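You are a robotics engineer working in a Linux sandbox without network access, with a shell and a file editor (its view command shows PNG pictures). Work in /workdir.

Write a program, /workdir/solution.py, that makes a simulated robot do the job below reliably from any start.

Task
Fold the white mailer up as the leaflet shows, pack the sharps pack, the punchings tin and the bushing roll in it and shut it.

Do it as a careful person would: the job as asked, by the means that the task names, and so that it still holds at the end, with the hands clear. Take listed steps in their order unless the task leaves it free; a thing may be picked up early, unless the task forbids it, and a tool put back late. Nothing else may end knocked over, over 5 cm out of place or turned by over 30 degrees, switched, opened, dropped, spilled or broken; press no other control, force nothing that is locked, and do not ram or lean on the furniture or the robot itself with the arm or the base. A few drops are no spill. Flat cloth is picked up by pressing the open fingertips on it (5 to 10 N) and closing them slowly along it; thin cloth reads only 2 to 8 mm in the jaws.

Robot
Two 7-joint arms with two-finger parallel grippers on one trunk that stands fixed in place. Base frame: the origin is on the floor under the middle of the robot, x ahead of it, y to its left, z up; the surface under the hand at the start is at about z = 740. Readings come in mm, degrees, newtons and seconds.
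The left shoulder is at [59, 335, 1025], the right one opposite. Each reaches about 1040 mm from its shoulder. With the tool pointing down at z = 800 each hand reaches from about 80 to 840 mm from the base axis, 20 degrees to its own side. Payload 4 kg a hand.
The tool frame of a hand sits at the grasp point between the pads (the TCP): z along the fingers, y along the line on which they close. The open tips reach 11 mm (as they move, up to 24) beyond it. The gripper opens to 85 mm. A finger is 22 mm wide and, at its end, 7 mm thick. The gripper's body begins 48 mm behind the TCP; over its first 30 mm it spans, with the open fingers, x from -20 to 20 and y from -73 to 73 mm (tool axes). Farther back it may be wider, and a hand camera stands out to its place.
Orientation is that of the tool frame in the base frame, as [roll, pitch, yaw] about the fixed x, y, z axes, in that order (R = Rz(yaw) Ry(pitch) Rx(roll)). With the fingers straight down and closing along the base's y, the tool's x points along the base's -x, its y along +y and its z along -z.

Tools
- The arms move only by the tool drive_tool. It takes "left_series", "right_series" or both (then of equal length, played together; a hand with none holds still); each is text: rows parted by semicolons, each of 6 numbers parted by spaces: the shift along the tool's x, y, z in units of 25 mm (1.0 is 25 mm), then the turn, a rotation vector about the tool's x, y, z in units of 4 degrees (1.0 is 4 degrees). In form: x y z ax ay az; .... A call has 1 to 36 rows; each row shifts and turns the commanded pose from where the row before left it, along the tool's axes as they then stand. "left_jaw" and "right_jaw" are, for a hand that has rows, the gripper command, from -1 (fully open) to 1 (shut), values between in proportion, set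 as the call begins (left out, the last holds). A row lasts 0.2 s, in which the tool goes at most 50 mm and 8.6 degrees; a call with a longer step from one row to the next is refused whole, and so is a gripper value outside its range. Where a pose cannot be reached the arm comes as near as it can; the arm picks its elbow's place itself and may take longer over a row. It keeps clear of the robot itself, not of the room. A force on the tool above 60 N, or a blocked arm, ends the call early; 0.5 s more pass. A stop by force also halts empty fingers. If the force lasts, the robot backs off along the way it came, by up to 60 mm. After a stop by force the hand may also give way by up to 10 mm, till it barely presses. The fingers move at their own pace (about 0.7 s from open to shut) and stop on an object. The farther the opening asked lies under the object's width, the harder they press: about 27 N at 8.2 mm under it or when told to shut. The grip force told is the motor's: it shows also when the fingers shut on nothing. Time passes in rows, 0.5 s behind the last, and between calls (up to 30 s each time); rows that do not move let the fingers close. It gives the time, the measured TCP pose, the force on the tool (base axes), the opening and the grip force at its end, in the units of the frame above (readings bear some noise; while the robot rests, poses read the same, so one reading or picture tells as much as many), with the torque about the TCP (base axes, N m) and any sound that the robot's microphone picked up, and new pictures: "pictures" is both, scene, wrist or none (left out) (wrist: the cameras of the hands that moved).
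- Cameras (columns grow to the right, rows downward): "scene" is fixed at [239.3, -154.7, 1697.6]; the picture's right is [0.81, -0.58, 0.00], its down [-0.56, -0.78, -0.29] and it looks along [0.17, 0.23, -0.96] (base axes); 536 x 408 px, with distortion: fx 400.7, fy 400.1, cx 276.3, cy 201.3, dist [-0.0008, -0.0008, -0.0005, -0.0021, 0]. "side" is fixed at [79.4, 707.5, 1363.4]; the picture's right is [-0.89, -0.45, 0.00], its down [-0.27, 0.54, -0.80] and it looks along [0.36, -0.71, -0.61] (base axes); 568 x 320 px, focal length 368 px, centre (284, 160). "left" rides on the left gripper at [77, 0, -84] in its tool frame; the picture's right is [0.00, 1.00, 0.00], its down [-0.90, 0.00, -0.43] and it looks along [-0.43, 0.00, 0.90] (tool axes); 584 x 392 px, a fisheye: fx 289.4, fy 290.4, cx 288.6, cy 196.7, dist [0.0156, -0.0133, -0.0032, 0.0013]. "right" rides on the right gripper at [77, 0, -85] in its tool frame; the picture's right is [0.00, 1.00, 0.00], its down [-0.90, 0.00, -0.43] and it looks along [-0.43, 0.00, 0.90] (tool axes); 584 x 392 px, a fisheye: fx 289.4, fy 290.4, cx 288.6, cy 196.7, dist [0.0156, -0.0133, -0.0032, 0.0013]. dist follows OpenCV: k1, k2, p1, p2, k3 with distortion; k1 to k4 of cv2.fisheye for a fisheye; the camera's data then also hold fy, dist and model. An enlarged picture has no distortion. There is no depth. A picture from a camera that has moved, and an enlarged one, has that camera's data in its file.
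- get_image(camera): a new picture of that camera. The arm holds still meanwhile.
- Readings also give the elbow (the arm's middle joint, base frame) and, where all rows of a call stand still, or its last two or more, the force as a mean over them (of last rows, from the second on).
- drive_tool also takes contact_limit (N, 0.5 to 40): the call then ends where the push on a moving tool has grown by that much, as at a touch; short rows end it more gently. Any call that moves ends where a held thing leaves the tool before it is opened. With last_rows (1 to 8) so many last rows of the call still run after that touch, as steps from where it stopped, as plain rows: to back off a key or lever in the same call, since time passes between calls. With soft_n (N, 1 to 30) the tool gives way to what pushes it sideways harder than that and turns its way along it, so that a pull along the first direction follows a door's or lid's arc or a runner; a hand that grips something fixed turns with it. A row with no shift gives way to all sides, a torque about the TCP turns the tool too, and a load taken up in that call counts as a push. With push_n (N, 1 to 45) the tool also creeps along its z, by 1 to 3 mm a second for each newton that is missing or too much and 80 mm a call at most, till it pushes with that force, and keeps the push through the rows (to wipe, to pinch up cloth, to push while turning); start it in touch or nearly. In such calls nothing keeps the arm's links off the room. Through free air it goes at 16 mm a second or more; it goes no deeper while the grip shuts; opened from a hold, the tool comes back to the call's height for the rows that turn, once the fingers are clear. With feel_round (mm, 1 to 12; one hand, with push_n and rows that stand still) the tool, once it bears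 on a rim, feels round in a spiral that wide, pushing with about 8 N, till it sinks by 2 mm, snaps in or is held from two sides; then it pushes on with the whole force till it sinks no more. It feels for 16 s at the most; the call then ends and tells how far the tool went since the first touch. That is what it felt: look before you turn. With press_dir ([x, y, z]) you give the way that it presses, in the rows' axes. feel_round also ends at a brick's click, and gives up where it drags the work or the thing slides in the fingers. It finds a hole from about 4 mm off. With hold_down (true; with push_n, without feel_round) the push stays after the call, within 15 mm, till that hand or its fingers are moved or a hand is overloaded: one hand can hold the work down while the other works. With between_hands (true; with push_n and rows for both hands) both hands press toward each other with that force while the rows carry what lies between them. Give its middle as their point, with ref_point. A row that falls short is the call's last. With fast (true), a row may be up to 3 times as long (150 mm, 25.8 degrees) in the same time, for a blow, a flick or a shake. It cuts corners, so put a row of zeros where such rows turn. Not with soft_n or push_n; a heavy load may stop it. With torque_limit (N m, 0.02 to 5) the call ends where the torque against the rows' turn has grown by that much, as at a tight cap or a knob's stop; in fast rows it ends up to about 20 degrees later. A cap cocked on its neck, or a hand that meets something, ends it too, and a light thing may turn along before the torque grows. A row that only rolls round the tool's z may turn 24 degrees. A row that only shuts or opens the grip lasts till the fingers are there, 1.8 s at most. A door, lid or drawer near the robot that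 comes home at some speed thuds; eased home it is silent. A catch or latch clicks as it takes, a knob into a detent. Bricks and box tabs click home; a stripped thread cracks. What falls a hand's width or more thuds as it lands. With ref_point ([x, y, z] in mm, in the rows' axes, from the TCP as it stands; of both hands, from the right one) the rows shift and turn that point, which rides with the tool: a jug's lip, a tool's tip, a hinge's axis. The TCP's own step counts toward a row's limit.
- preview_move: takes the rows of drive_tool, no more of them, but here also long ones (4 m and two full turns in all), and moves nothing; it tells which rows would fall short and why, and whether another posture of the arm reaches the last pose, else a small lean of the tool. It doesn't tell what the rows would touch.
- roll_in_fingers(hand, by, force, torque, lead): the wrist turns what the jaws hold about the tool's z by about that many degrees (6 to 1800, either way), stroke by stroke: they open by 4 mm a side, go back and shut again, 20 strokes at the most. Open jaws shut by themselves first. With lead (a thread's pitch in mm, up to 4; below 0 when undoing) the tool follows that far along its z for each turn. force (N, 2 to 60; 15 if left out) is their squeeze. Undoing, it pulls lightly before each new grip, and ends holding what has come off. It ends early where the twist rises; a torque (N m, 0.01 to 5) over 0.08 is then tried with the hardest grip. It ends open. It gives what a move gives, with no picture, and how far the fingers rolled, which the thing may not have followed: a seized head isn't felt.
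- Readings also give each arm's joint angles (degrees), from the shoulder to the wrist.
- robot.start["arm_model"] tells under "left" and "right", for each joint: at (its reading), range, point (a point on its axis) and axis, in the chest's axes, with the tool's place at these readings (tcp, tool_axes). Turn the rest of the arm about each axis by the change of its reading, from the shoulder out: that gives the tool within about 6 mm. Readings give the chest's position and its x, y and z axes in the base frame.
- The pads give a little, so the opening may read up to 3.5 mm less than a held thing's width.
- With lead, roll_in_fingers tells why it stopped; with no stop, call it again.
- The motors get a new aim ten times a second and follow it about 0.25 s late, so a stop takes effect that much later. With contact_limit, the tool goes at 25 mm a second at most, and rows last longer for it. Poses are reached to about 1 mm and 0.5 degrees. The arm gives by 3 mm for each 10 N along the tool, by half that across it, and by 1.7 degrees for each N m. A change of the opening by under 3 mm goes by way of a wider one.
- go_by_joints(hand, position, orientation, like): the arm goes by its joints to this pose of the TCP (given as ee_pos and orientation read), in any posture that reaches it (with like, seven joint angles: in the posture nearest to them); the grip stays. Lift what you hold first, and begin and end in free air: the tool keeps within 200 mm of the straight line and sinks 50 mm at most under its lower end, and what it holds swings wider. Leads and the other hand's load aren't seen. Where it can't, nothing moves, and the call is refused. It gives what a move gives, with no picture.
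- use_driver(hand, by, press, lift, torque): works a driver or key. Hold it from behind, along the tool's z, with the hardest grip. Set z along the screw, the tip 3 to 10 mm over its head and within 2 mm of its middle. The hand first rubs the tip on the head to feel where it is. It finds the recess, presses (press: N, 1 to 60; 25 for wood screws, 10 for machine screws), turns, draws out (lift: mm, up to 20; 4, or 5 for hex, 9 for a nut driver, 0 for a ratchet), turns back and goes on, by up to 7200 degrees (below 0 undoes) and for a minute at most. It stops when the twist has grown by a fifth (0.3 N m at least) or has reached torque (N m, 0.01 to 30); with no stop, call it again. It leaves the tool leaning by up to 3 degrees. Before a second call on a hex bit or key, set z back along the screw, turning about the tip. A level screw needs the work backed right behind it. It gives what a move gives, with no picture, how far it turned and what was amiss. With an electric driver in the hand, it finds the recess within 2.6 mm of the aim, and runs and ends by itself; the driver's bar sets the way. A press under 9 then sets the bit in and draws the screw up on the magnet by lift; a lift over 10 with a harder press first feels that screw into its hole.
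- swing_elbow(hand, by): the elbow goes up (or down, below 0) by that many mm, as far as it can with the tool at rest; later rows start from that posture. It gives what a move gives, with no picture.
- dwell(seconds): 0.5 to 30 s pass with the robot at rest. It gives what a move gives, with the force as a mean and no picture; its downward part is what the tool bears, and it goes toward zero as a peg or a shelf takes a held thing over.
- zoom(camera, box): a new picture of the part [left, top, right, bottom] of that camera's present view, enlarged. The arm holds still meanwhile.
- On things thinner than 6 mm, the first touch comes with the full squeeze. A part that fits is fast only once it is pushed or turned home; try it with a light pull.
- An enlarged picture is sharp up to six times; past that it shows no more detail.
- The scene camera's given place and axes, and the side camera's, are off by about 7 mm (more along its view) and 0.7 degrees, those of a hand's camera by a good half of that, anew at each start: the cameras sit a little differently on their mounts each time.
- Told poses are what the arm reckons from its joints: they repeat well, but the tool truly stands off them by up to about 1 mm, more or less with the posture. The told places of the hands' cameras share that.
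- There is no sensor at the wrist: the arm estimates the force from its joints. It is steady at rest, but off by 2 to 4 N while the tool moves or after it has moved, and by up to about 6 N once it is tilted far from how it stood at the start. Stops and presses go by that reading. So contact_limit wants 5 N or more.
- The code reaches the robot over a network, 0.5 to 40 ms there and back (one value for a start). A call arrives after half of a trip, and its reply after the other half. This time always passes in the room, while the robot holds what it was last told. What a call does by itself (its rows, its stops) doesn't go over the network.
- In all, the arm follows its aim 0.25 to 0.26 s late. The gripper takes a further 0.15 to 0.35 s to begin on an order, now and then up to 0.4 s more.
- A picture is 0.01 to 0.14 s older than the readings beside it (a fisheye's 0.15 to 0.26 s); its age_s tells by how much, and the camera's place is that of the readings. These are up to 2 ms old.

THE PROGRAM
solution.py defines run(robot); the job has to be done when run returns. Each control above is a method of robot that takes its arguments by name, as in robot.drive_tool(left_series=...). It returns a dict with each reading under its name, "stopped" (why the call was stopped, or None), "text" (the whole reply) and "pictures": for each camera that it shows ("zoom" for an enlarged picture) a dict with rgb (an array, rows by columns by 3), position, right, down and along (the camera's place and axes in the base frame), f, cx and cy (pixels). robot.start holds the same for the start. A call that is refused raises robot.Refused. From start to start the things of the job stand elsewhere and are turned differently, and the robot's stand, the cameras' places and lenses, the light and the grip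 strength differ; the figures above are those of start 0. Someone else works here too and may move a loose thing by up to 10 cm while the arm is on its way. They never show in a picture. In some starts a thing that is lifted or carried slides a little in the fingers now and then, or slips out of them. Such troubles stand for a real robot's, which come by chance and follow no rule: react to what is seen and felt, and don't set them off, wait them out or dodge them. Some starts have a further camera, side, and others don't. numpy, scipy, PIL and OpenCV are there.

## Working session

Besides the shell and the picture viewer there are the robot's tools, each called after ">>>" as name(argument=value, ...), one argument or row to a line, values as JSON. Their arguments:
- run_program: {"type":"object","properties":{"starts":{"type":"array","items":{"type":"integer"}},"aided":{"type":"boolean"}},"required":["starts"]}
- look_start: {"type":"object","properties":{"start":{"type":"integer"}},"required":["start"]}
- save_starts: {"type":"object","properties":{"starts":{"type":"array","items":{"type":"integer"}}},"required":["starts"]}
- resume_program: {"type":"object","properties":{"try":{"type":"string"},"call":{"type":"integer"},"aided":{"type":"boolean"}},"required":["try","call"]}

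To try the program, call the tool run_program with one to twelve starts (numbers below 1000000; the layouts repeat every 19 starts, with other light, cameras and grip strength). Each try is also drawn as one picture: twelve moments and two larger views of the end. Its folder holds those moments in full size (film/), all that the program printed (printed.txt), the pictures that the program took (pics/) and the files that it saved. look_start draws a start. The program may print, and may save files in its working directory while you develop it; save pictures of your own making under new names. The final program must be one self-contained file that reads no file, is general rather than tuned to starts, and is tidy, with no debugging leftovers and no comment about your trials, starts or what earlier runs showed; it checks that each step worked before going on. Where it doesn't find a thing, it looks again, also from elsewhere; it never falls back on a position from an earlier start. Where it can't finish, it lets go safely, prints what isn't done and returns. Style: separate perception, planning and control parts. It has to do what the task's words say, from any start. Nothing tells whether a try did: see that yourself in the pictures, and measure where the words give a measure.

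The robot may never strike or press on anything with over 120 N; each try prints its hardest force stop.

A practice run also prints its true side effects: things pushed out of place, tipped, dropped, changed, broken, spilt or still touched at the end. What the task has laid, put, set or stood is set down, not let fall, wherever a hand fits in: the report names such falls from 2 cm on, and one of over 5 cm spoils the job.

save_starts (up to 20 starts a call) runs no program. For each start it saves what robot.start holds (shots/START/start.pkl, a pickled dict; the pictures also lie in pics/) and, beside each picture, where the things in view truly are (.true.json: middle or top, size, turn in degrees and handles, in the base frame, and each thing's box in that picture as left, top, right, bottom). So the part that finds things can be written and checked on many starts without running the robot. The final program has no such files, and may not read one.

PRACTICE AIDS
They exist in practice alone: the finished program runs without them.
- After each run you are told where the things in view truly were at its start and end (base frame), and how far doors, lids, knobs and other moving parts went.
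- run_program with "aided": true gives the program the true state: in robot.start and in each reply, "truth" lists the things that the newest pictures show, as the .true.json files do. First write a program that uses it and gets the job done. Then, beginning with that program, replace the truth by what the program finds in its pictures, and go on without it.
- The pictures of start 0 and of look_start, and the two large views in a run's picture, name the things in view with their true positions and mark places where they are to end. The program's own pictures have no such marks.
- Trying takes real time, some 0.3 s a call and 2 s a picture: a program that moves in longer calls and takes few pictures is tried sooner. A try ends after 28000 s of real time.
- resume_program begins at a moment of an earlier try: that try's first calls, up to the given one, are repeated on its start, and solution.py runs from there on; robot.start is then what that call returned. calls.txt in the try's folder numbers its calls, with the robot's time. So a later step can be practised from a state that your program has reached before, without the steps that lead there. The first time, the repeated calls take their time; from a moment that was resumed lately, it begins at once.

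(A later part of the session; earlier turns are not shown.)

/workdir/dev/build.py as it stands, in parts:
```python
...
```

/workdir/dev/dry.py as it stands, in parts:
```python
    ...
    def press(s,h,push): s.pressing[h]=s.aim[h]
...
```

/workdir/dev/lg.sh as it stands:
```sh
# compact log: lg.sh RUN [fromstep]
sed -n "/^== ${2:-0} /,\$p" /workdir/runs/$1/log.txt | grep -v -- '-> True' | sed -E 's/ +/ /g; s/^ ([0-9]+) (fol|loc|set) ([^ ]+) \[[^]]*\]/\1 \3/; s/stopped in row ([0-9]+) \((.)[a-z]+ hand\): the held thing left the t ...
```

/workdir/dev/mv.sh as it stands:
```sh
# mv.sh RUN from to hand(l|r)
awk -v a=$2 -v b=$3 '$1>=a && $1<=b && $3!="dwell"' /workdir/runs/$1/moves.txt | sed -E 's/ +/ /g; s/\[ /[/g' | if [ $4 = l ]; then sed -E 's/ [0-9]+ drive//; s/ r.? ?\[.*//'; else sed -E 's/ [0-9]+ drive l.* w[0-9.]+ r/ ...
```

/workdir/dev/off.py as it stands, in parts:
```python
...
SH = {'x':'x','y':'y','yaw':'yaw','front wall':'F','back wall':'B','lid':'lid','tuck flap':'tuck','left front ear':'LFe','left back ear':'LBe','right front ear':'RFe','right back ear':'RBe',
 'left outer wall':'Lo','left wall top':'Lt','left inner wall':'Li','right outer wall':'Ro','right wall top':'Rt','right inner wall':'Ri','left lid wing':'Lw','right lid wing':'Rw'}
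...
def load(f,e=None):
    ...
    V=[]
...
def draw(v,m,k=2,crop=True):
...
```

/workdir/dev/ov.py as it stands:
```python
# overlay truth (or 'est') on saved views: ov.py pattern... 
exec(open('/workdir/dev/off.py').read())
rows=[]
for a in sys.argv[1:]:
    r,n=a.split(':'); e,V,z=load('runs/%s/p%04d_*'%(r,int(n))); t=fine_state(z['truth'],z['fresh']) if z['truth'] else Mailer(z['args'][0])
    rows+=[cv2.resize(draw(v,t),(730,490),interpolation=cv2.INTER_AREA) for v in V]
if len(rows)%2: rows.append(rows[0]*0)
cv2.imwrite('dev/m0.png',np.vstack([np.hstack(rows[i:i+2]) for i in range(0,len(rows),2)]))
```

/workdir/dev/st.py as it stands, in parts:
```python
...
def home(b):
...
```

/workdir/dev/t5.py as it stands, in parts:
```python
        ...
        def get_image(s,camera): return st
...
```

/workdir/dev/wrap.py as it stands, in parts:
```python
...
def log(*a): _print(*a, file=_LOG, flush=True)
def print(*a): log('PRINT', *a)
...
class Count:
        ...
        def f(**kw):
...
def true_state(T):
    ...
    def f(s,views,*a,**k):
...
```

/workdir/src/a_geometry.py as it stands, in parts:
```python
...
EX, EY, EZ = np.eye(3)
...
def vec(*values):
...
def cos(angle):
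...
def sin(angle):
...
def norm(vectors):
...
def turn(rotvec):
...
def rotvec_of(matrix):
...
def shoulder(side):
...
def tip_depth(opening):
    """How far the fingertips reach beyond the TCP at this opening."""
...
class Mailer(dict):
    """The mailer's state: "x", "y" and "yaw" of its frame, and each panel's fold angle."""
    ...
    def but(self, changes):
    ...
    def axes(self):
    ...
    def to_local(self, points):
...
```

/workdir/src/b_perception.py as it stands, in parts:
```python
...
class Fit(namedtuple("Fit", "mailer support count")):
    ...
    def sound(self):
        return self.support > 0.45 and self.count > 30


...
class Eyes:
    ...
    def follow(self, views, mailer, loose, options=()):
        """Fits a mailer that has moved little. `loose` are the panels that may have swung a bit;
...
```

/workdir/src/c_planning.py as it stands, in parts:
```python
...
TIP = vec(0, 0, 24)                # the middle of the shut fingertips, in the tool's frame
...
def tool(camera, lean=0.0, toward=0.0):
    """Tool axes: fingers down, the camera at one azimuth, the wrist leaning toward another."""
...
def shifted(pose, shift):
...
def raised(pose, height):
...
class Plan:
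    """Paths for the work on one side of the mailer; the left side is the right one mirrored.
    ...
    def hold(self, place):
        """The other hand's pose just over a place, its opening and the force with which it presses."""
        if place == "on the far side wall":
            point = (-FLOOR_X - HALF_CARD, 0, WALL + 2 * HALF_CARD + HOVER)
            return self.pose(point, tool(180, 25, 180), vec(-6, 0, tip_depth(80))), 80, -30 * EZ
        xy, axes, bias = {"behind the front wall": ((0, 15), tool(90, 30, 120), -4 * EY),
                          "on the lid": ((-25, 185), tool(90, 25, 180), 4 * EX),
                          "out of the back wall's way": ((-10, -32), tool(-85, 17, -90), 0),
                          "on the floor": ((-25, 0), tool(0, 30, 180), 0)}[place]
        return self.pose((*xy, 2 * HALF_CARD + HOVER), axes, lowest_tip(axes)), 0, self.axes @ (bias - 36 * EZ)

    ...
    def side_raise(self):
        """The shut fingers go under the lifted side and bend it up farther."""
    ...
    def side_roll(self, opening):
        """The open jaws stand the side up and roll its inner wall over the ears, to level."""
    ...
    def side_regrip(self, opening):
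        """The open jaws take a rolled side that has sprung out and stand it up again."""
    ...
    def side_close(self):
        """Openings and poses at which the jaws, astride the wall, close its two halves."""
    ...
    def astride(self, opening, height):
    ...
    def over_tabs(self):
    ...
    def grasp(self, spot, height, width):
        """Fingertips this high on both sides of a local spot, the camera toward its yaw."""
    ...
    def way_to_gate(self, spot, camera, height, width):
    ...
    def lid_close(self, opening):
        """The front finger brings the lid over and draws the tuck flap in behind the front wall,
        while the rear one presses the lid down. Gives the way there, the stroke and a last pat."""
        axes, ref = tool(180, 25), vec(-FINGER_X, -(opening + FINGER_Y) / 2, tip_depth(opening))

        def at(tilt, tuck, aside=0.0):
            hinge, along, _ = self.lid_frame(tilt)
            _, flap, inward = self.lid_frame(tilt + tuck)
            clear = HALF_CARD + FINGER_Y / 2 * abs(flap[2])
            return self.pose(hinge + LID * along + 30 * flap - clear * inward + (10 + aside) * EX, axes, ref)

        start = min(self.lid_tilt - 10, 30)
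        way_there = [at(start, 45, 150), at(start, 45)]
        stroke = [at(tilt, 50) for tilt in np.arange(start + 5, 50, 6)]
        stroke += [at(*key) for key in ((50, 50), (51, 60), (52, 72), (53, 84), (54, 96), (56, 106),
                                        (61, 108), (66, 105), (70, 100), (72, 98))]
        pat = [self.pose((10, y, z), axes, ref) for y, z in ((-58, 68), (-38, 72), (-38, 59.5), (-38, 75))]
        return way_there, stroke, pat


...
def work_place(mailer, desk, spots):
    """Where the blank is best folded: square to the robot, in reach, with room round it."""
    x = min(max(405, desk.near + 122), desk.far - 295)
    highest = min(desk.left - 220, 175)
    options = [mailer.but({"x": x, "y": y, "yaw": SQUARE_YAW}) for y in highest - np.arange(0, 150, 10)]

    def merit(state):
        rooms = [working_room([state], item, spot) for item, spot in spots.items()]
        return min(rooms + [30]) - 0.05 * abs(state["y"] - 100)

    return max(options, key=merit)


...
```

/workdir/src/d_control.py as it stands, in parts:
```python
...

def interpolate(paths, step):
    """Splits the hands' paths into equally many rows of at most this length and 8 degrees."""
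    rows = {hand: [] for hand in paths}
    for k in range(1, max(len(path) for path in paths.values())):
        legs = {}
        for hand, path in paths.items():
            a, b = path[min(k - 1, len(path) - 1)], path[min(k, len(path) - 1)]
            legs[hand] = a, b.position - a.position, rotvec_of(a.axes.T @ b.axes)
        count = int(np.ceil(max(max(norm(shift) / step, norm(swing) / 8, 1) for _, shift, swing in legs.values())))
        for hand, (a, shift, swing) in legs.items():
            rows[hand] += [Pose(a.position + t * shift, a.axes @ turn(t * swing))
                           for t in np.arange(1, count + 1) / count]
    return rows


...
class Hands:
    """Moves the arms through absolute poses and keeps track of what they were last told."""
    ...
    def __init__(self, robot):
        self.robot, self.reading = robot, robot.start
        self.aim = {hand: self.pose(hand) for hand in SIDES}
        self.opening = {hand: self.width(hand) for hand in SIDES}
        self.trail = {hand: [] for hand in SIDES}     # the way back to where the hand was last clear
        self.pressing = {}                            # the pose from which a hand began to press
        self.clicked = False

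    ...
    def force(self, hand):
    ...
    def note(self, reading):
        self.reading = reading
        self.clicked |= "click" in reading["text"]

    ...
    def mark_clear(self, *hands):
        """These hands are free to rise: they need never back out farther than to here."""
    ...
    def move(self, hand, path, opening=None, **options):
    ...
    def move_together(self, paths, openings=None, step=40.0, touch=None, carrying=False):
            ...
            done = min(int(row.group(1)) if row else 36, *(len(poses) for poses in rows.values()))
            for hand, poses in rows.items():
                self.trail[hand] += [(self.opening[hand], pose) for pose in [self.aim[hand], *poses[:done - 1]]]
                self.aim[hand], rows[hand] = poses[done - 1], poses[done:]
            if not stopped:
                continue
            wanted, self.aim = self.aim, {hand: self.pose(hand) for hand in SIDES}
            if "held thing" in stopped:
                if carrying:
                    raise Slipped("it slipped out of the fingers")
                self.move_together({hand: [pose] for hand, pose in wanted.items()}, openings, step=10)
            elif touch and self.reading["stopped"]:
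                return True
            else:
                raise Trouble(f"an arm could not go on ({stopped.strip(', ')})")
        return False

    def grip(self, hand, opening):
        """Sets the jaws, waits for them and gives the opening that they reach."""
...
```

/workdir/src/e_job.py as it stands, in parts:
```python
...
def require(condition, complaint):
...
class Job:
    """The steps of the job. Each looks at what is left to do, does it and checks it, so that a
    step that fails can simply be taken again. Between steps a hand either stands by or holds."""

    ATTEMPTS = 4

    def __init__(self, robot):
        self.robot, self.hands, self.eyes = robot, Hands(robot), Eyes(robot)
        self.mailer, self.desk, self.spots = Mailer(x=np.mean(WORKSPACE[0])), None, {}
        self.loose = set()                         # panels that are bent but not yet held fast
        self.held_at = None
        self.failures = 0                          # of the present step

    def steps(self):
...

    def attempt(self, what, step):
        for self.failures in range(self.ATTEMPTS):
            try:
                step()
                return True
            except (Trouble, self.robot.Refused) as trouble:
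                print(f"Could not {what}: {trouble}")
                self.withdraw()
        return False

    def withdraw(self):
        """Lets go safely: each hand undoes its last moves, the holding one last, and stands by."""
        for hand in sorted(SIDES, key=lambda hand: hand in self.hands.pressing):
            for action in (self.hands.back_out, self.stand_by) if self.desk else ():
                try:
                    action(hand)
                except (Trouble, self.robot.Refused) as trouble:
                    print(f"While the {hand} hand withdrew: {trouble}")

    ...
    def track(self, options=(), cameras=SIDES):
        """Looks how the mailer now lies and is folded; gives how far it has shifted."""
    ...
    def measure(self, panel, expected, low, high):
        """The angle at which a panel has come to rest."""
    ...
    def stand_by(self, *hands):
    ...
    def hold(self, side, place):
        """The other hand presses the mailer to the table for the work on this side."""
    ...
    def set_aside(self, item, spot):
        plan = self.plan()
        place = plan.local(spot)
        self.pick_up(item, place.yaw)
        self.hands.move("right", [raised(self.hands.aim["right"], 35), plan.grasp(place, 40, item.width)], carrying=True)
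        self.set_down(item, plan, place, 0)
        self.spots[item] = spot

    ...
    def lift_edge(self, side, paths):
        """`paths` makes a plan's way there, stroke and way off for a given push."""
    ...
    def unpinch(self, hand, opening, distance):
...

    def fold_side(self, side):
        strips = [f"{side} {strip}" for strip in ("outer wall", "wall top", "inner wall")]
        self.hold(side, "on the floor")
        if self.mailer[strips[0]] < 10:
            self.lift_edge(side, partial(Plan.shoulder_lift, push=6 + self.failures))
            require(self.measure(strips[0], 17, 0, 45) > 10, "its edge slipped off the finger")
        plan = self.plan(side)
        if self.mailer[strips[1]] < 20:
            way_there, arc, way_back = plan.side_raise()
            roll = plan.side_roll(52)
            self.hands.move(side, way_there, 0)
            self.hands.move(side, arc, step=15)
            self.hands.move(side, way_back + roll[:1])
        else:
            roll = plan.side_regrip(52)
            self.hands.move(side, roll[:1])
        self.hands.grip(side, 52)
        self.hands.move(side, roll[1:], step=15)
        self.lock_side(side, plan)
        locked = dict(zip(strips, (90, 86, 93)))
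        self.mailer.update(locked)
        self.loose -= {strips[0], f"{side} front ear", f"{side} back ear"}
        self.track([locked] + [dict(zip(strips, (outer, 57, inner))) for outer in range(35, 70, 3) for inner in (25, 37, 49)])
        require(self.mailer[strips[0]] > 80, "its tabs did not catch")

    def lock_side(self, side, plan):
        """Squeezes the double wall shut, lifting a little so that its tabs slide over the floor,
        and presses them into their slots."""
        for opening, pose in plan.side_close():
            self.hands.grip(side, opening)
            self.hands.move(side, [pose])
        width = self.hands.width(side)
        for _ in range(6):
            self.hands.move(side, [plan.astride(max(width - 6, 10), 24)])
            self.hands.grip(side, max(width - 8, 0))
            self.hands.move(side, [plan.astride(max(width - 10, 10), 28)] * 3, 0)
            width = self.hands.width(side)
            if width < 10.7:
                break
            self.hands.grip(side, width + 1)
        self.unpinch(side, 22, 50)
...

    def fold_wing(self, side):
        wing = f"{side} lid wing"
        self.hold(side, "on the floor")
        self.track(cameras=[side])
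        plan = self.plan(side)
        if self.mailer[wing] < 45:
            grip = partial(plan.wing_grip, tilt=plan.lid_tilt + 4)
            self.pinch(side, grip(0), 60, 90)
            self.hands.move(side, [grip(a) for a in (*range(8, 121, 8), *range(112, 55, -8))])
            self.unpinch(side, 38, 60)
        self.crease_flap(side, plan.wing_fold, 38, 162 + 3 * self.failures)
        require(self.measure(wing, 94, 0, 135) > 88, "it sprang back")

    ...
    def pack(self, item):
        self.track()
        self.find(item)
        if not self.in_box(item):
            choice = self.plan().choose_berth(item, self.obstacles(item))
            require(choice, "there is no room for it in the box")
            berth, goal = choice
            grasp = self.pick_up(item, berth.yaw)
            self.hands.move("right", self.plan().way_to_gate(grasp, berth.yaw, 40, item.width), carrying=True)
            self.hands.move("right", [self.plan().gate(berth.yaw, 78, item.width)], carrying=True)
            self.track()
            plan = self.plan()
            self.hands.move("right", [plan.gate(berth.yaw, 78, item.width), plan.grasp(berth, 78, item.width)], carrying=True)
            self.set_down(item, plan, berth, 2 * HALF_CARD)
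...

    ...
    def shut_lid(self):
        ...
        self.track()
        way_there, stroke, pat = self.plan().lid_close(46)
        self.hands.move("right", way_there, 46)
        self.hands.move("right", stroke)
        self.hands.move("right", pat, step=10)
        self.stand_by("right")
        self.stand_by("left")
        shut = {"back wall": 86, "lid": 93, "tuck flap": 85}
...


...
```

```bash
cd /workdir && python - <<'EOF'
def sub(f,a,b):
    s=open(f).read(); assert s.count(a)==1,(f,a,s.count(a)); open(f,'w').write(s.replace(a,b))
def between(f,a,b,new):
    s=open(f).read(); i=s.index(a); j=s.index(b,i); open(f,'w').write(s[:i]+new+s[j:])
open('dev/ed.py','w').write('''
A,B,C,D,E=['/workdir/src/%s.py'%n for n in ('a_geometry','b_perception','c_planning','d_control','e_job')]
def sub(f,a,b):
    s=open(f).read(); assert s.count(a)==1,(f,a,s.count(a)); open(f,'w').write(s.replace(a,b))
def between(f,a,b,new):
    s=open(f).read(); i=s.index(a); j=s.index(b,i); open(f,'w').write(s[:i]+new+s[j:])
''')
exec(open('dev/ed.py').read())
sub(B,'self.support > 0.45','self.support > 0.4')
sub(C,'desk.left - 220','desk.left - 245')
sub(D,'''def interpolate(paths, step):''','''def swing_between(hand, a, b):
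    """The turn from one pose to another. In a half turn the camera passes on the side away from
    the shoulder, where the wrist has no stop."""
    swing = rotvec_of(a.axes.T @ b.axes)
    if norm(swing) > 150 and (a.axes @ turn(swing / 2))[:2, 0] @ (a.position - shoulder(hand))[:2] < 0:
        return swing * (1 - 360 / norm(swing))
    return swing


def interpolate(paths, step):''')
sub(D,'b.position - a.position, rotvec_of(a.axes.T @ b.axes)\n','b.position - a.position, swing_between(hand, a, b)\n')
sub(D,'self.clicked = False','self.clicks = 0')
sub(D,'self.clicked |= "click" in reading["text"]','self.clicks += reading["text"].count("click")')
between(E,'    def fold_side(self, side):','    def fold_wing(','''    def fold_side(self, side):
        outer, *_ = strips = [f"{side} {strip}" for strip in ("outer wall", "wall top", "inner wall")]
        self.hold(side, "on the floor")
        if self.mailer[outer] < 10:
            self.lift_edge(side, partial(Plan.shoulder_lift, push=6 + self.failures))
            require(self.measure(outer, 17, 0, 45) > 10, "its edge slipped off the finger")
        if self.mailer[outer] < 80:
            self.hands.clicks = 0
            self.roll_side(side)
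        else:
            self.hands.move(side, [self.plan(side).astride(10, height) for height in (80, 24)], 23)
        self.lock_side(side)
        locked = dict(zip(strips, (90, 88, 91)))
        self.mailer.update(locked)
        self.loose -= {outer, f"{side} front ear", f"{side} back ear"}
        self.track([locked] + [dict(zip(strips, (a, 57, b))) for a in range(35, 70, 3) for b in (25, 37, 49)])
        require(self.mailer[outer] > 80, "it sprang open")
        require(self.hands.clicks, "its tabs did not click home")

    def roll_side(self, side):
        plan = self.plan(side)
        if self.mailer[f"{side} wall top"] < 20:
            way_there, arc, way_back = plan.side_raise()
            roll = plan.side_roll(52)
            self.hands.move(side, way_there, 0)
            self.hands.move(side, arc, step=15)
            self.hands.move(side, way_back + roll[:1])
        else:
            roll = plan.side_regrip(52)
            self.hands.move(side, roll[:1])
        self.hands.grip(side, 52)
        self.hands.move(side, roll[1:], step=15)
        for opening, pose in plan.side_close():
            self.hands.grip(side, opening)
            self.hands.move(side, [pose])

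    def lock_side(self, side):
        """Squeezes the double wall shut, lifting a little so that its tabs slide over the floor,
        then draws them down into their slots and presses them home."""
        plan, width = self.plan(side), self.hands.width(side)
        for _ in range(8):
            self.hands.move(side, [plan.astride(max(width - 6, 10), 24)])
            self.hands.grip(side, max(width - 8, 0))
            self.hands.move(side, [plan.astride(max(width - 10, 10), 28)] * 3, 0)
            width = self.hands.width(side)
            if width < 10.2:
                break
            self.hands.grip(side, width + 1)
        self.hands.move(side, [plan.astride(10, 17)], 0, step=4)
        self.hands.move(side, [plan.astride(10, 21)])
        self.unpinch(side, 22, 58)
        if width < 12:
            self.hands.grip(side, 0)
            self.hands.move(side, [plan.over_tabs()])
            self.hands.press(side, -22 * EZ)
        self.stand_by(side)

''')
EOF
python dev/build.py fix=1 tries=2 patch=p_lock.py from=040_start4:8 to=9
```

```text
resume 040_start4 call 254
```

```bash
cd /workdir && python - <<'EOF'
exec(open('dev/ed.py').read())
sub(D,'''                if carrying:
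''','''                if carrying:
                    self.mark_clear(*paths)
''')
between(E,'    def attempt(self','    def withdraw(','''    def attempt(self, what, step):
        self.failures = slips = 0
        while self.failures < self.ATTEMPTS and slips < self.SLIPS:
            try:
                step()
                return True
            except (Trouble, self.robot.Refused) as trouble:
                print(f"Could not {what}: {trouble}")
                if isinstance(trouble, Slipped):
                    slips += 1
                else:
                    self.failures += 1
                self.withdraw()
        return False

''')
sub(E,'    ATTEMPTS = 4\n','    ATTEMPTS, SLIPS = 4, 10                        # of one step, before the job is given up\n')
sub(E,'way_to_gate(grasp, berth.yaw, 40, item.width)','way_to_gate(grasp, berth.yaw, 30, item.width)')
sub(E,'raised(self.hands.aim["right"], 35), plan.grasp(place, 40, item.width)','raised(self.hands.aim["right"], 26), plan.grasp(place, 30, item.width)')
EOF
python dev/build.py fix=1 tries=2 patch=p_lock.py from=040_start4:8
```

```text
resume 040_start4 call 254
```

>>> resume_program(
  try="040_start4",
  call=254,
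  aided=true,
)

```text
start 4: the program ran to its end; ended at 785 s after 327 calls; force stops 0; side effects: none; picture: runs/041_start4/film.png
truly, at the start (base frame, mm): white mailer middle [319.0, 162.0, 741.0], turned -64.0 degrees; sharps pack middle [500.0, -91.0, 748.0], turned -3.0 degrees; white mailer inside top [323.0, 164.0, 743.0], turned -64.0 degrees; punchings tin middle [576.0, 47.0, 749.0], turned -41.0 degrees; bushing roll middle [611.0, -81.0, 748.0], turned -70.0 degrees; small cleaner bottle middle [487.0, -450.0, 786.0], turned -90.0 degrees; care kit case middle [417.0, -245.0, 754.0], turned -90.0 degrees; polish bottle middle [497.0, -540.0, 791.0], turned -90.0 degrees; white mailer lid middle [476.0, 239.0, 741.0], turned to -0.0 degrees (shut 90.0, open 0.0); white mailer left lid wing middle [431.0, 333.0, 741.0], turned to 0.0 degrees (shut 90.0, open 0.0); humidity gauge middle [347.0, -450.0, 755.0], turned -90.0 degrees; white mailer tuck flap middle [550.0, 276.0, 741.0], turned to -0.0 degrees (shut 90.0, open 0.0); white mailer back wall middle [398.0, 201.0, 741.0], turned to -0.0 degrees (shut 90.0, open 0.0); oil bottle middle [392.0, -535.0, 780.0], turned -90.0 degrees; white mailer left back ear middle [346.0, 305.0, 741.0], turned to 0.0 degrees (shut 90.0, open 0.0); white mailer right lid wing middle [523.0, 147.0, 741.0], turned to 0.0 degrees (shut 90.0, open 0.0)
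truly, at the end (base frame, mm): white mailer middle [410.0, 10.0, 741.0], turned -79.0 degrees; sharps pack middle [441.0, 20.0, 751.0], turned -78.0 degrees; white mailer inside top [413.0, 11.0, 743.0], turned -79.0 degrees; punchings tin middle [383.0, 63.0, 752.0], turned -28.0 degrees; bushing roll middle [393.0, -16.0, 751.0], turned -33.0 degrees; care kit case middle [417.0, -245.0, 754.0], turned -90.0 degrees; white mailer left lid wing middle [400.0, 91.0, 822.0], turned to 93.0 degrees (shut 90.0, open 0.0); white mailer left wall top middle [392.0, 99.0, 800.0], turned to 86.9 degrees (shut 90.0, open 0.0); white mailer right wall top middle [427.0, -78.0, 800.0], turned to 89.6 degrees (shut 90.0, open 0.0); white mailer right lid wing middle [431.0, -68.0, 822.0], turned to 92.0 degrees (shut 90.0, open 0.0); white mailer right front ear middle [392.0, -85.0, 772.0], turned to 89.5 degrees (shut 90.0, open 0.0); white mailer left outer wall middle [392.0, 102.0, 771.0], turned to 89.5 degrees (shut 90.0, open 0.0); white mailer left back ear middle [427.0, 105.0, 771.0], turned to 89.5 degrees (shut 90.0, open 0.0); white mailer left inner wall middle [393.0, 95.0, 771.0], turned to 92.4 degrees (shut 90.0, open 0.0); white mailer left front ear middle [357.0, 92.0, 772.0], turned to 89.5 degrees (shut 90.0, open 0.0); white mailer right outer wall middle [427.0, -82.0, 771.0], turned to 89.5 degrees (shut 90.0, open 0.0)
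truly, parts that move: white mailer lid turns from 90 (shut) to 0 (open) degrees: -0 at the start, -52 to 90.1 on the way, 53.5 at the end; white mailer left lid wing turns from 90 (shut) to 0 (open) degrees: 0 at the start, 0 to 160.8 on the way, 93 at the end; white mailer tuck flap turns from 90 (shut) to 0 (open) degrees: -0 at the start, -0 to 68.5 on the way, 42.8 at the end; white mailer back wall turns from 90 (shut) to 0 (open) degrees: -0 at the start, -0 to 146.7 on the way, 85.1 at the end; white mailer left back ear turns from 90 (shut) to 0 (open) degrees: 0 at the start, -12 to 157 on the way, 89.5 at the end; white mailer right lid wing turns from 90 (shut) to 0 (open) degrees: 0 at the start, -0.1 to 159.1 on the way, 92 at the end; white mailer left outer wall turns from 90 (shut) to 0 (open) degrees: -0 at the start, -0 to 90.5 on the way, 89.5 at the end; white mailer right inner wall turns from 90 (shut) to 0 (open) degrees: 0 at the start, 0 to 110 on the way, 89.7 at the end
Not done: shut the lid
```

```bash
cd /workdir && sh dev/lg.sh 041_start4 9 | sed -n '/^== 9/,/^== 10/p' | tail -16; sh dev/lg.sh 041_start4 16; tail -60 runs/041_start4/moves.txt | grep -v dwell | sed -E 's/ +/ /g; s/\[ /[/g; s/ [0-9]+ drive//' | tail -38 | head -22
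```

```text
 90.2 71.0 109.1 tab [86.8 4.2] [90. 27.6] [3.4 0. ] w0/9.6 g20
 90.3 75.4 104.9 tab [86.8 3.7] [89.8 27.2] [6.6 19.3] w0/9.6 g20
 90.2 76.2 104.1 tab [86.8 3.6] [89.8 27.1] [4.4 11.4] w0/9.6 g20
 89.6 76.8 102.3 tab [85.6 3.6] [89.3 27.4] [1.2 0.6] w22/22.4 g0
 89.6 76.8 102.3 tab [85.6 3.6] [90.1 78.3] [-0.9 -1.6] w22/22.4 g0
 89.6 76.9 102.2 tab [85.6 3.6] [90.1 78.7] [-0.8 -1.1] w0/0.0 g17
 89.6 76.9 102.2 tab [85.6 3.6] [88.8 64.3] [0.9 0.4] w0/0.0 g16
 366 !! heard: click, click
 90.4 86.5 93.9 tab [86.7 2.4] [87.3 60.7] [2.9 15.4] w0/0.0 g10
 90.4 90.1 90.4 tab [86.8 1.9] [87.2 60.4] [2.5 20.6] w0/0.0 g10
 90.4 90.4 90.0 tab [86.7 1.9] [87.3 60.3] [0. 19.8] w0/0.0 g10
 90.4 90.9 89.5 tab [86.7 1.8] [87.3 60.3] [1.2 22.3] w0/0.0 g10
 89.5 89.8 89.5 tab [85.6 2.1] [89.6 64.1] [-0.8 -1.9] w0/0.0 g16
 89.5 89.8 89.5 tab [85.6 2.1] [190.7 110. ] [-3.6 -0.1] w0/0.0 g16
380 0.68/144 e [1.8 0.3 -0.5] Rt=88(90) Ri=91(90)
== 10 fold in the right lid wing
== 16 shut the lid
538 0.72/381 e [0.3 -0.2 0. ]
545 0.72/300 e [0.8 0.4 -0.4]
 547 !! held l24
555 0.14/66 e [-11.4 87.1 2.3] lid=35(51) tuck=55(44)
 OVERRIDE ['lid', 'x', 'y']
PRINT Could not shut the lid: it did not stay down
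561 0.63/412 e [-0.5 -0.4 0.6] lid=50(51) tuck=44(44)
569 0.70/274 e [0.2 0.1 0.3]
 571 !! held l13
579 0.13/60 e [-17.4 47.6 -0.6] lid=25(54) tuck=55(43)
 OVERRIDE ['lid', 'tuck', 'x', 'y']
PRINT Could not shut the lid: it did not stay down
 -> False n 581 t785 cpu3
519 l [-190.6 -26.8 109.1] F[2.1 0.6 1. ] w38.0 r* [239.1 230.2 0.6] F[-0.7 3.5 0.7] w43.2
520 l [-190.6 -26.8 109.1] F[2. -0.9 -0.5] w38.0 r* [190.4 -30.5 27.2] F[0. 2. -0.5] w43.2
521 l [-190.6 -26.7 109.1] F[0.4 -0.7 -0.1] w38.0 r* [190.2 -30.7 75.3] F[0.8 1.5 -0.9] w43.2
525 l [-190.3 -30. 109.1] F[-0.1 -0.5 -0.1] w38.0 r* [23.5 -17.5 75. ] F[1.8 2.4 0. ] w43.2
526 l [-190.2 -29.9 109.1] F[-0.7 -0.2 -1. ] w38.0 r* [23.4 -17.9 10.6] F[0.9 4. -1.2] w43.2
527 l [-190.2 -29.9 109.1] F[-0.1 -0.3 -1.2] w38.0 r* [23.4 -17.8 2.9] F[0.8 2.3 -0.6] w43.2
528 l [-190.2 -29.9 109.1] F[0.2 -0.3 -1.4] w38.0 r* [23.5 -17.8 2.9] F[0.7 2.2 -0.8] w50.0
529 l [-190.2 -29.9 109.1] F[-0.5 -1.1 -1.3] w38.0 r* [23.9 -17.2 67.1] F[-0.4 1.6 -2.2] w50.0
534 l [-190.2 -30. 109.1] F[0. 0.3 -0.1] w38.0 r* [190.4 -32.2 109.1] F[-2. 3.1 -0.2] w50.0
535 l* [-95. 0.8 130.5] F[0.5 1.6 -0.1] w80.4 r [190.3 -32.2 109. ] F[-1.7 1.6 -0.6] w50.0
539 l* [-95.1 0.4 116.3] F[-0.7 -0.6 -0.1] w80.4 r [190.8 -33. 109. ] F[-1.6 1.6 -0.7] w50.0
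540 l* [-95.3 0.7 51.2] F[0.6 -0.9 -0.6] w80.4 r [190.7 -33. 109. ] F[-1.4 2. -0.3] w50.0
541 l* [-95.2 1.1 44.2] F[0.3 -0.6 24. ] w86.8 r [190.9 -33.3 109.1] F[-1.5 2.3 -0.3] w50.0
542 l* [-95.4 0.6 43.8] F[0.7 -1.8 26.6] w87.2 r [190.9 -33.3 109.1] F[-1.5 2.8 -0.3] w50.0
546 l [-94.5 -0.2 42.6] F[-1.2 -1.1 24.8] w88.0 r* [-0.5 162.8 181.2] F[0.1 2.3 -0.6] w46.0
547 l [-98.5 0.2 34.9] F[1.2 -0.6 1.9] w84.4 r* [-2.5 -24. 88.6] F[-1.6 0.5 3.5] w47.2
548 l* [-95.3 -0.8 35. ] F[-1.4 -0.3 0.1] w80.0 r* [-1.3 -27.2 69.9] F[0.8 2.7 6.8] w46.4
549 l [-95.1 -1.1 34.7] F[0.5 1.2 -0.7] w80.0 r* [-1.7 -10.8 77.6] F[-1.3 1. 1.7] w46.0
550 l [-95.1 -1.1 34.7] F[-0.3 0.7 -0.7] w80.0 r* [188.7 -31.6 110.1] F[-2.5 3.6 -0.5] w46.0
551 l* [-95.4 -1.3 52.3] F[0.6 0.1 -0.3] w80.0 r [188.9 -31.3 110.3] F[-2.6 4.3 -0.8] w46.0
552 l* [-190.3 -27.5 110.7] F[0.9 0.8 0.1] w80.0 r [188.9 -31.3 110.3] F[-0.6 1.9 0.6] w46.0
556 l* [-191.6 -10.5 110.3] F[1.2 0.3 0. ] w80.0 r [91.9 -53.3 110.4] F[-0.4 1.4 -0.2] w46.0
```

```bash
cd /workdir && python dev/ov.py 041_start4:545 041_start4:569; cat runs/036*/printed.txt | cut -c1-200 | head -30;  cat runs/035*/printed.txt | cut -c1-200 | grep -A14 'above' | tail -16
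```

```text
(no output)
```

View /workdir/dev/m0.png

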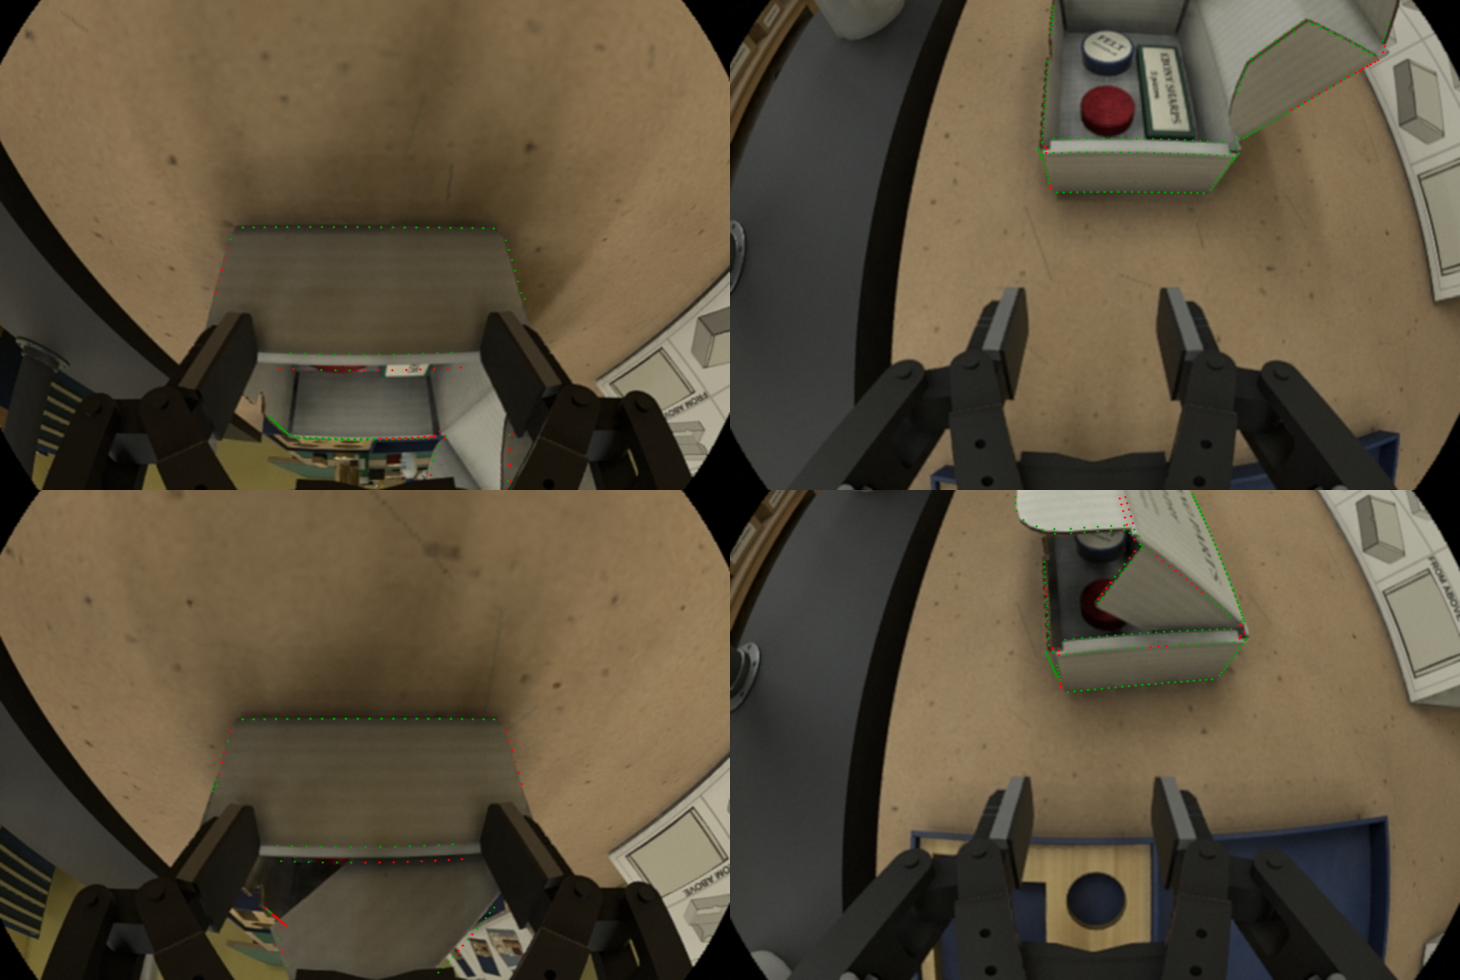

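```bash
cd /workdir && ls runs/035* runs/036* | grep -v png | tr '\n' ' '; for r in 035 036; do cat runs/$r*/log.txt | sed -E 's/ +/ /g; s/\[ /[/g' | cut -c1-210 | tail -24; echo; done
```

```text
runs/035_start1: calls.txt film log.txt pics printed.txt rim.pkl shut.pkl solution.py  runs/036_start1: calls.txt film fin.pkl log.txt pics printed.txt solution.py 3 above l [-94.5 0.6 53.2] F[-1.2 -0.5 -0.1] w80.3
5 hold l [-94.6 1.6 45.8] F[-1.1 -0.9 26.9] w83.5
 # rim F=87 B=85 lid=-26 LFe=90 LBe=90 RFe=90 Lo=90 Lt=86 Li=93 Rt=86 Lw=93 P=([434.0, 152.0, 742.0], -84.0, 0)
== rim 322 t 408.2 [[-24, 36, -19, 123, -33, 28, -57], [11, 39, -50, 97, 34, 61, 24]]
 # behind tuck=50 Rw=96
11 10 l [-94.5 1.7 45.4] F[-1. -2.4 24.2] w83.5 r [-2.2 48.7 194.1] F[0.5 1.1 0.3] w46.1
 # 10 lid=11 tuck=56
14 50 l [-94.5 1.7 45.4] F[-0.4 -2.3 24.6] w83.5 r [-2.2 -25.6 132.7] F[-1.6 0.9 2.7] w46.1
 # 50 B=89 lid=44 tuck=71 P=([434.0, 152.0, 741.0], -84.0, 0)
17 57 l [-94.5 1.7 45.3] F[-0.3 -2.1 24.8] w83.5 r [-3.8 -23.6 101.4] F[-0.2 -5.6 6.4] w47.3
 # 57 lid=58 tuck=98
20 62 l [-94.5 1.7 45.3] F[-0.7 -1.8 24.2] w83.5 r [-4. -24.6 91.4] F[-1.4 -5.4 7.1] w47.6
 # lid=69 tuck=96 P=([435.0, 152.0, 741.0], -84.0, 0)
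 !! ['stopped in row 1 (right hand): the held thing left the tool; the commanded pose is now the measured one']
24 66 l [-94.6 1. 44.9] F[-1.5 -2.5 29.7] w84.1 r [-3.8 -25.4 83.3] F[-3.8 -4.8 7.7] w46.4
 # lid=78 tuck=92
27 70 l [-94.8 1.1 44.8] F[-1.5 -2.6 29.8] w84.1 r [-3.3 -27.1 73.8] F[-4.8 -1.6 6.6] w46.4
 # lid=86 tuck=89
30 73 l [-94.8 1.1 44.8] F[-1.3 -2.2 30.1] w84.1 r [-1.5 -27. 66.9] F[-2.3 -1.6 3.9] w46.1
 # lid=93 tuck=85
== shut 347 t 422.2 [[-24, 35, -19, 124, -34, 27, -57], [14, 54, -50, 94, 37, 33, 23]]

1 more l [-94.9 0.1 44.6] F[-1.4 -2.2 29.5] w84.1 r [-1.2 -30.8 65.2] F[-1.3 2. 3.5] w46.1
 # F=87 lid=94 tuck=84 LFe=90 LBe=90 Lo=90 Lt=86 Li=93 Rt=86 Lw=93 Rw=96 P=([435.0, 152.0, 741.0], -84.0, 0)
 # off P=([435.0, 152.0, 742.0], -84.0, 0)
 !! ['stopped in row 3 (left hand): the held thing left the tool; the commanded pose is now the measured one']
 # clear RFe=90 RBe=90 Ro=90 Ri=93 P=([434.0, 151.0, 741.0], -84.0, 0)
 # later 
== fin 360 t 430.7 [[-9, 6, -6, 117, 0, 57, -93], [44, 36, -42, 108, 62, 55, 25]]
```

```bash
cd /workdir && python - <<'EOF'
exec(open('dev/ed.py').read())
sub(C,'return self.pose(point, tool(180, 25, 180), vec(-6, 0, tip_depth(80))), 80, -30 * EZ','return self.pose(point, tool(180, 16, 180), vec(-4, 0, tip_depth(70))), 70, self.axes @ vec(4, 0, -30)')
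sub(C,'(-38, 59.5), (-38, 75))]\n        return way_there, stroke, pat','(-38, 59.5), (-38, 75))]\n        return way_there, stroke, pat, [raised(pat[-1], 115), shifted(raised(pat[-1], 115), 120 * self.axes[:, 0])]')
sub(C,'Gives the way there, the stroke and a last pat."""','Gives the way there, the stroke, a last pat and\n        the way off."""')
sub(E,'way_there, stroke, pat = ','way_there, stroke, pat, way_off = ')
sub(E,'''pat, step=10)
''','''pat, step=10)
        self.hands.move("right", way_off)
''')
EOF
cat > dev/p_shut.py <<'EOF'
_mv=Hands.move
def _m(s,h,path,*a,**k):
    if traceback.extract_stack()[-2].name!='shut_lid' or len(path)<4: return _mv(s,h,path,*a,**k)
    for part in ([path[:-9]] if len(path)>9 else [])+[[p] for p in path[-9:]]:
        _mv(s,h,part,*a,**k); ROB.get_image(camera='right'); t=true_state(ROB.T); m=JOB.mailer; p=s.pose(h); q=s.pose('left')
        b,l,u=t['back wall'],t['lid'],t['tuck flap']; d=lambda a:vec(cos(a),sin(a))
        log(' ',b,l,u,'F',t['front wall'],'edge',vec(59,1.4)+58*d(b)+114.7*d(b+l)+51*d(b+l+u),m.to_local(p.position+p.axes@TIP)[1:],(s.force(h)@m.axes)[1:],m.to_local(q.position+q.axes@TIP),s.force('left')@m.axes,s.width('left'))
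Hands.move=_m
EOF
python dev/build.py fix=1 tries=2 patch=p_shut.py from=041_start4:15
```

```text
resume 041_start4 call 534
```

>>> resume_program(
  try="041_start4",
  call=534,
  aided=true,
)

```text
start 4: the program ran to its end; ended at 805 s after 105 calls; force stops 0; side effects: none; picture: runs/042_start4/film.png
truly, at the start (base frame, mm): white mailer middle [319.0, 162.0, 741.0], turned -64.0 degrees; sharps pack middle [500.0, -91.0, 748.0], turned -3.0 degrees; white mailer inside top [323.0, 164.0, 743.0], turned -64.0 degrees; punchings tin middle [576.0, 47.0, 749.0], turned -41.0 degrees; bushing roll middle [611.0, -81.0, 748.0], turned -70.0 degrees; small cleaner bottle middle [487.0, -450.0, 786.0], turned -90.0 degrees; care kit case middle [417.0, -245.0, 754.0], turned -90.0 degrees; polish bottle middle [497.0, -540.0, 791.0], turned -90.0 degrees; white mailer lid middle [476.0, 239.0, 741.0], turned to -0.0 degrees (shut 90.0, open 0.0); white mailer left lid wing middle [431.0, 333.0, 741.0], turned to 0.0 degrees (shut 90.0, open 0.0); humidity gauge middle [347.0, -450.0, 755.0], turned -90.0 degrees; white mailer tuck flap middle [550.0, 276.0, 741.0], turned to -0.0 degrees (shut 90.0, open 0.0); white mailer back wall middle [398.0, 201.0, 741.0], turned to -0.0 degrees (shut 90.0, open 0.0); oil bottle middle [392.0, -535.0, 780.0], turned -90.0 degrees; white mailer left back ear middle [346.0, 305.0, 741.0], turned to 0.0 degrees (shut 90.0, open 0.0); white mailer right lid wing middle [523.0, 147.0, 741.0], turned to 0.0 degrees (shut 90.0, open 0.0)
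truly, at the end (base frame, mm): white mailer middle [386.0, 147.0, 741.0], turned -75.0 degrees; sharps pack middle [416.0, 153.0, 751.0], turned -75.0 degrees; punchings tin middle [358.0, 186.0, 752.0], turned -25.0 degrees; bushing roll middle [374.0, 119.0, 751.0], turned -31.0 degrees; white mailer left wall top middle [362.0, 234.0, 800.0], turned to 87.0 degrees (shut 90.0, open 0.0); white mailer right front ear middle [376.0, 50.0, 772.0], turned to 89.5 degrees (shut 90.0, open 0.0); white mailer left lid wing middle [367.0, 225.0, 793.0], turned to 93.5 degrees (shut 90.0, open 0.0); white mailer right wall top middle [411.0, 60.0, 800.0], turned to 89.6 degrees (shut 90.0, open 0.0); white mailer left outer wall middle [361.0, 237.0, 771.0], turned to 89.5 degrees (shut 90.0, open 0.0); white mailer left back ear middle [397.0, 243.0, 772.0], turned to 89.5 degrees (shut 90.0, open 0.0); white mailer left inner wall middle [363.0, 230.0, 771.0], turned to 92.3 degrees (shut 90.0, open 0.0); white mailer right lid wing middle [411.0, 69.0, 793.0], turned to 92.4 degrees (shut 90.0, open 0.0); white mailer left front ear middle [328.0, 224.0, 772.0], turned to 89.5 degrees (shut 90.0, open 0.0); white mailer right outer wall middle [411.0, 57.0, 771.0], turned to 89.5 degrees (shut 90.0, open 0.0); white mailer right inner wall middle [409.0, 64.0, 771.0], turned to 89.7 degrees (shut 90.0, open 0.0); white mailer right back ear middle [445.0, 69.0, 772.0], turned to 89.5 degrees (shut 90.0, open 0.0)
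truly, parts that move: white mailer lid turns from 90 (shut) to 0 (open) degrees: -0 at the start, -29.6 to 95.2 on the way, 81.8 at the end; white mailer left lid wing turns from 90 (shut) to 0 (open) degrees: 0 at the start, 0 to 160.8 on the way, 93.5 at the end; white mailer tuck flap turns from 90 (shut) to 0 (open) degrees: -0 at the start, -0 to 100 on the way, 89.2 at the end; white mailer back wall turns from 90 (shut) to 0 (open) degrees: -0 at the start, -0 to 86.1 on the way, 84.2 at the end; white mailer left back ear turns from 90 (shut) to 0 (open) degrees: 0 at the start, 0 to 91 on the way, 89.5 at the end; white mailer right lid wing turns from 90 (shut) to 0 (open) degrees: 0 at the start, -0.1 to 159.1 on the way, 92.4 at the end; white mailer front wall turns from 90 (shut) to 0 (open) degrees: 87 at the start, 84.2 to 87 on the way, 84.3 at the end; white mailer right back ear turns from 90 (shut) to 0 (open) degrees: 91.1 at the start, 89.3 to 91.4 on the way, 89.5 at the end
```

```bash
cd /workdir; sh dev/lg.sh 042_start4 16
```

```text
== 16 shut the lid
538 0.75/380 e [0.3 -0. 0. ] F=87 B=86 lid=-25(-23) tuck=46(48) LFe=91(90) LBe=92(90) RFe=91(90) RBe=92 Lo=90(90) Lt=86(86) Li=93(93) Ro=90(90) Rt=88(90) Ri=91 Lw=94(94) 
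547 0.71/297 e [0.6 0.3 -0.4]
 86.1 47.4 67.2 F 86.8 edge [-63.7 124.4] [-26.6 132.5] [3.5 3. ] [-93.7 -0.3 47.6] [-4.3 -1.2 28. ] 78.8
 86.1 50.3 67.8 F 86.8 edge [-66.6 117.5] [-28.1 126.8] [1. 4.5] [-93.7 -0.3 47.6] [-4. -1.5 27.8] 78.4
 86.1 53.2 73.3 F 86.8 edge [-67. 106.6] [-26.9 119.3] [-1.6 5.7] [-93.7 -0.3 47.6] [-4.1 -1.1 27.9] 78.4
 86.1 56.1 79.4 F 86.8 edge [-65.8 95.7] [-25.4 112.7] [-1.9 5.8] [-93.6 -0.3 47.6] [-3.8 -0.4 27.5] 78.4
 86.1 58.4 86.4 F 86.8 edge [-62.6 86.3] [-23.5 107.3] [-3.1 6.5] [-93.6 -0.3 47.6] [-3.8 -0.4 27.1] 78.4
 86.1 62.1 92.9 F 86.8 edge [-59.2 75.1] [-22. 100.7] [-3.6 5.9] [-93.6 -0.3 47.6] [-3. -0.4 27.7] 78.4
 86.1 71.2 89.9 F 86.8 edge [-62.6 56.5] [-23.6 91.2] [-2.8 6. ] [-93.5 0. 47.7] [-2.5 -0.5 27.3] 78.4
 86.1 71.3 89.8 F 86.7 edge [-62.7 56.3] [-23. 90.] [0.5 19.3] [-93.5 -0.1 47.7] [-3.1 0.2 26.8] 78.4
 86.1 71.6 88.1 F 85.4 edge [-64.1 56.3] [-23.1 88.4] [2.8 27.8] [-93.5 -0.1 47.8] [-3.8 0.4 26.9] 78.4
 86.1 71.9 86.8 F 84.2 edge [-65.1 56.1] [-23.5 87.7] [2. 33.6] [-93.5 -0.1 47.8] [-4. -0.1 26.7] 78.4
 86.1 71.9 86.8 F 84.2 edge [-65.1 56.1] [-24.4 88.2] [5.4 28.9] [-93.5 0. 47.7] [-4.8 0.2 27. ] 78.4
 86.1 80.4 100.0 F 84.2 edge [-51.7 35.1] [-17.6 77.4] [-7.1 7.6] [-92.9 1.6 47.6] [-2.2 2.4 25.1] 78.0
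 84.2 87.1 95.6 F 84.2 edge [-51.3 25.5] [-17.9 65.9] [-6.9 9.9] [-93. 1.6 47.6] [-2.3 2.2 24.5] 78.0
 84.2 81.4 94.8 F 84.2 edge [-54.7 37.3] [-17.8 78.1] [-5.2 4. ] [-92.8 2.3 47.4] [-1.4 3.8 23.4] 77.6
 577 !! held r3
585 0.74/412 e [0.8 -0.9 0.3] lid=46 tuck=55
PRINT Could not shut the lid: it did not stay down
591 0.64/382 e [0.6 -0.4 0.6]
600 0.62/278 e [0.4 0.1 0.1]
 84.3 55.4 53.5 F 84.3 edge [-72.4 121.7] [-28.1 130.2] [3.7 -0.1] [-93.8 -1.4 47.5] [-1.9 -0.4 28.8] 80.0
 84.3 57.7 57.3 F 84.3 edge [-73.8 112.9] [-29.1 123.8] [2.4 0.1] [-93.8 -1.4 47.5] [-1.6 -0.4 28.8] 80.0
 84.3 59.8 66.0 F 84.3 edge [-72.3 100.8] [-28.5 115.6] [0.7 1.3] [-93.8 -1.4 47.5] [-2. -0.5 29.2] 80.0
 84.3 60.7 76.1 F 84.3 edge [-67.6 91.4] [-26.7 109.9] [-0.8 1.4] [-93.8 -1.4 47.5] [-1.8 -0.3 28.6] 80.0
 84.3 63.0 84.8 F 84.3 edge [-63.1 80.8] [-24. 103.9] [-2.7 2.8] [-93.8 -1.4 47.5] [-1.7 -0.4 28.1] 80.0
 84.3 66.2 91.2 F 84.3 edge [-59.2 70.7] [-22.8 97.9] [-3.4 4.3] [-93.8 -1.4 47.5] [-1.9 -0. 28.2] 79.6
 84.3 73.6 91.9 F 84.3 edge [-59.1 54.4] [-24.9 88. ] [-4.6 4.4] [-93.8 -1.4 47.5] [-1.6 0.3 28.1] 79.6
 84.3 80.4 89.5 F 84.3 edge [-59.8 40.3] [-26.8 80. ] [-2.2 6.4] [-93.8 -1.3 47.5] [-2.2 0.6 28.3] 79.6
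 84.3 87.0 87.5 F 84.3 edge [-58.5 26.4] [-28.2 72.4] [0.4 5.7] [-93.8 -1.3 47.5] [-2.4 0.3 28.9] 80.0
 620 !! held r1
 84.3 90.7 85.8 F 84.3 edge [-57.7 18.8] [-28.4 68.8] [3.3 2.2] [-93.5 -1.4 46.8] [-3.3 -0.3 27.8] 80.8
 84.3 90.7 85.8 F 84.3 edge [-57.7 18.8] [-32.3 70. ] [3.1 0.7] [-93.5 -1.4 46.7] [-3.1 -0.5 27.6] 80.8
 84.3 90.2 86.0 F 84.3 edge [-57.8 19.8] [-18.2 72.7] [-6.9 0. ] [-93.7 1.3 46.3] [-3.7 2.8 25.2] 79.6
 84.3 95.2 82.7 F 84.3 edge [-56.9 9.6] [-17.6 62.7] [-7. 5.] [-93.4 1.4 46.3] [-3.4 2.3 24.7] 79.6
 629 !! held r2
 84.3 88.9 86.7 F 84.3 edge [-58.1 22.5] [-16. 74.8] [-5.6 -0.1] [-93.3 2.2 45.8] [-1.4 5. 24. ] 80.0
 634 !! held l3
639 0.67/432 e [0.1 -0.9 0.3] lid=91 tuck=85
```

```bash
cd /workdir && cat > dev/t8.py <<'EOF'
exec(open('/workdir/dev/off.py').read())
e,V,z=load('runs/042_start4/p0639*'); m=Mailer(z['args'][0]); f=e.follow(V,m,z['args'][1],z['args'][2]); print({SH[k]:round(v,1) for k,v in f.mailer.items()},f[1:],f.merit)
t=true_state(z['truth']); print({SH[k]:v for k,v in t.items() if 'white mailer '+k in z['fresh']})
g=e.follow(V,f.mailer.but({'lid':82,'back wall':84,'tuck flap':89}),z['args'][1]); print(g.mailer['lid'],g.mailer['back wall'],g[1:],g.merit)
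cv2.imwrite('dev/m0.png',np.vstack([np.hstack([draw(v,q.mailer)[:330,300:900] for v in V]) for q in (f,g)]))
EOF
python dev/t8.py
```

```text
{'x': np.float64(386.1), 'yaw': np.float64(-74.7), 'y': np.float64(146.1), 'F': np.float64(87.4), 'LFe': np.float64(91.0), 'RFe': np.float64(90.8), 'Rw': np.float64(92.6), 'B': np.float64(85.5), 'lid': np.float64(90.7), 'LBe': np.float64(91.8), 'RBe': np.float64(91.6), 'Lo': 90, 'Lt': 86, 'Li': 93, 'Ro': 90, 'Rt': 88, 'Ri': 91, 'Lw': np.float64(93.6), 'tuck': 85} (0.671850699844479, 432) 284.29999999999995
{'LFe': 89.5, 'LBe': 89.5, 'RFe': 89.5, 'RBe': 89.5, 'Lo': 89.5, 'Lt': 87.0, 'Li': 92.3, 'Ro': 89.5, 'Rt': 89.6, 'Ri': 89.7, 'Lw': 93.5, 'Rw': 92.4}
79.97893569696312 85.00838354204966 (0.7626339969372129, 498) 389.50000000000006
```

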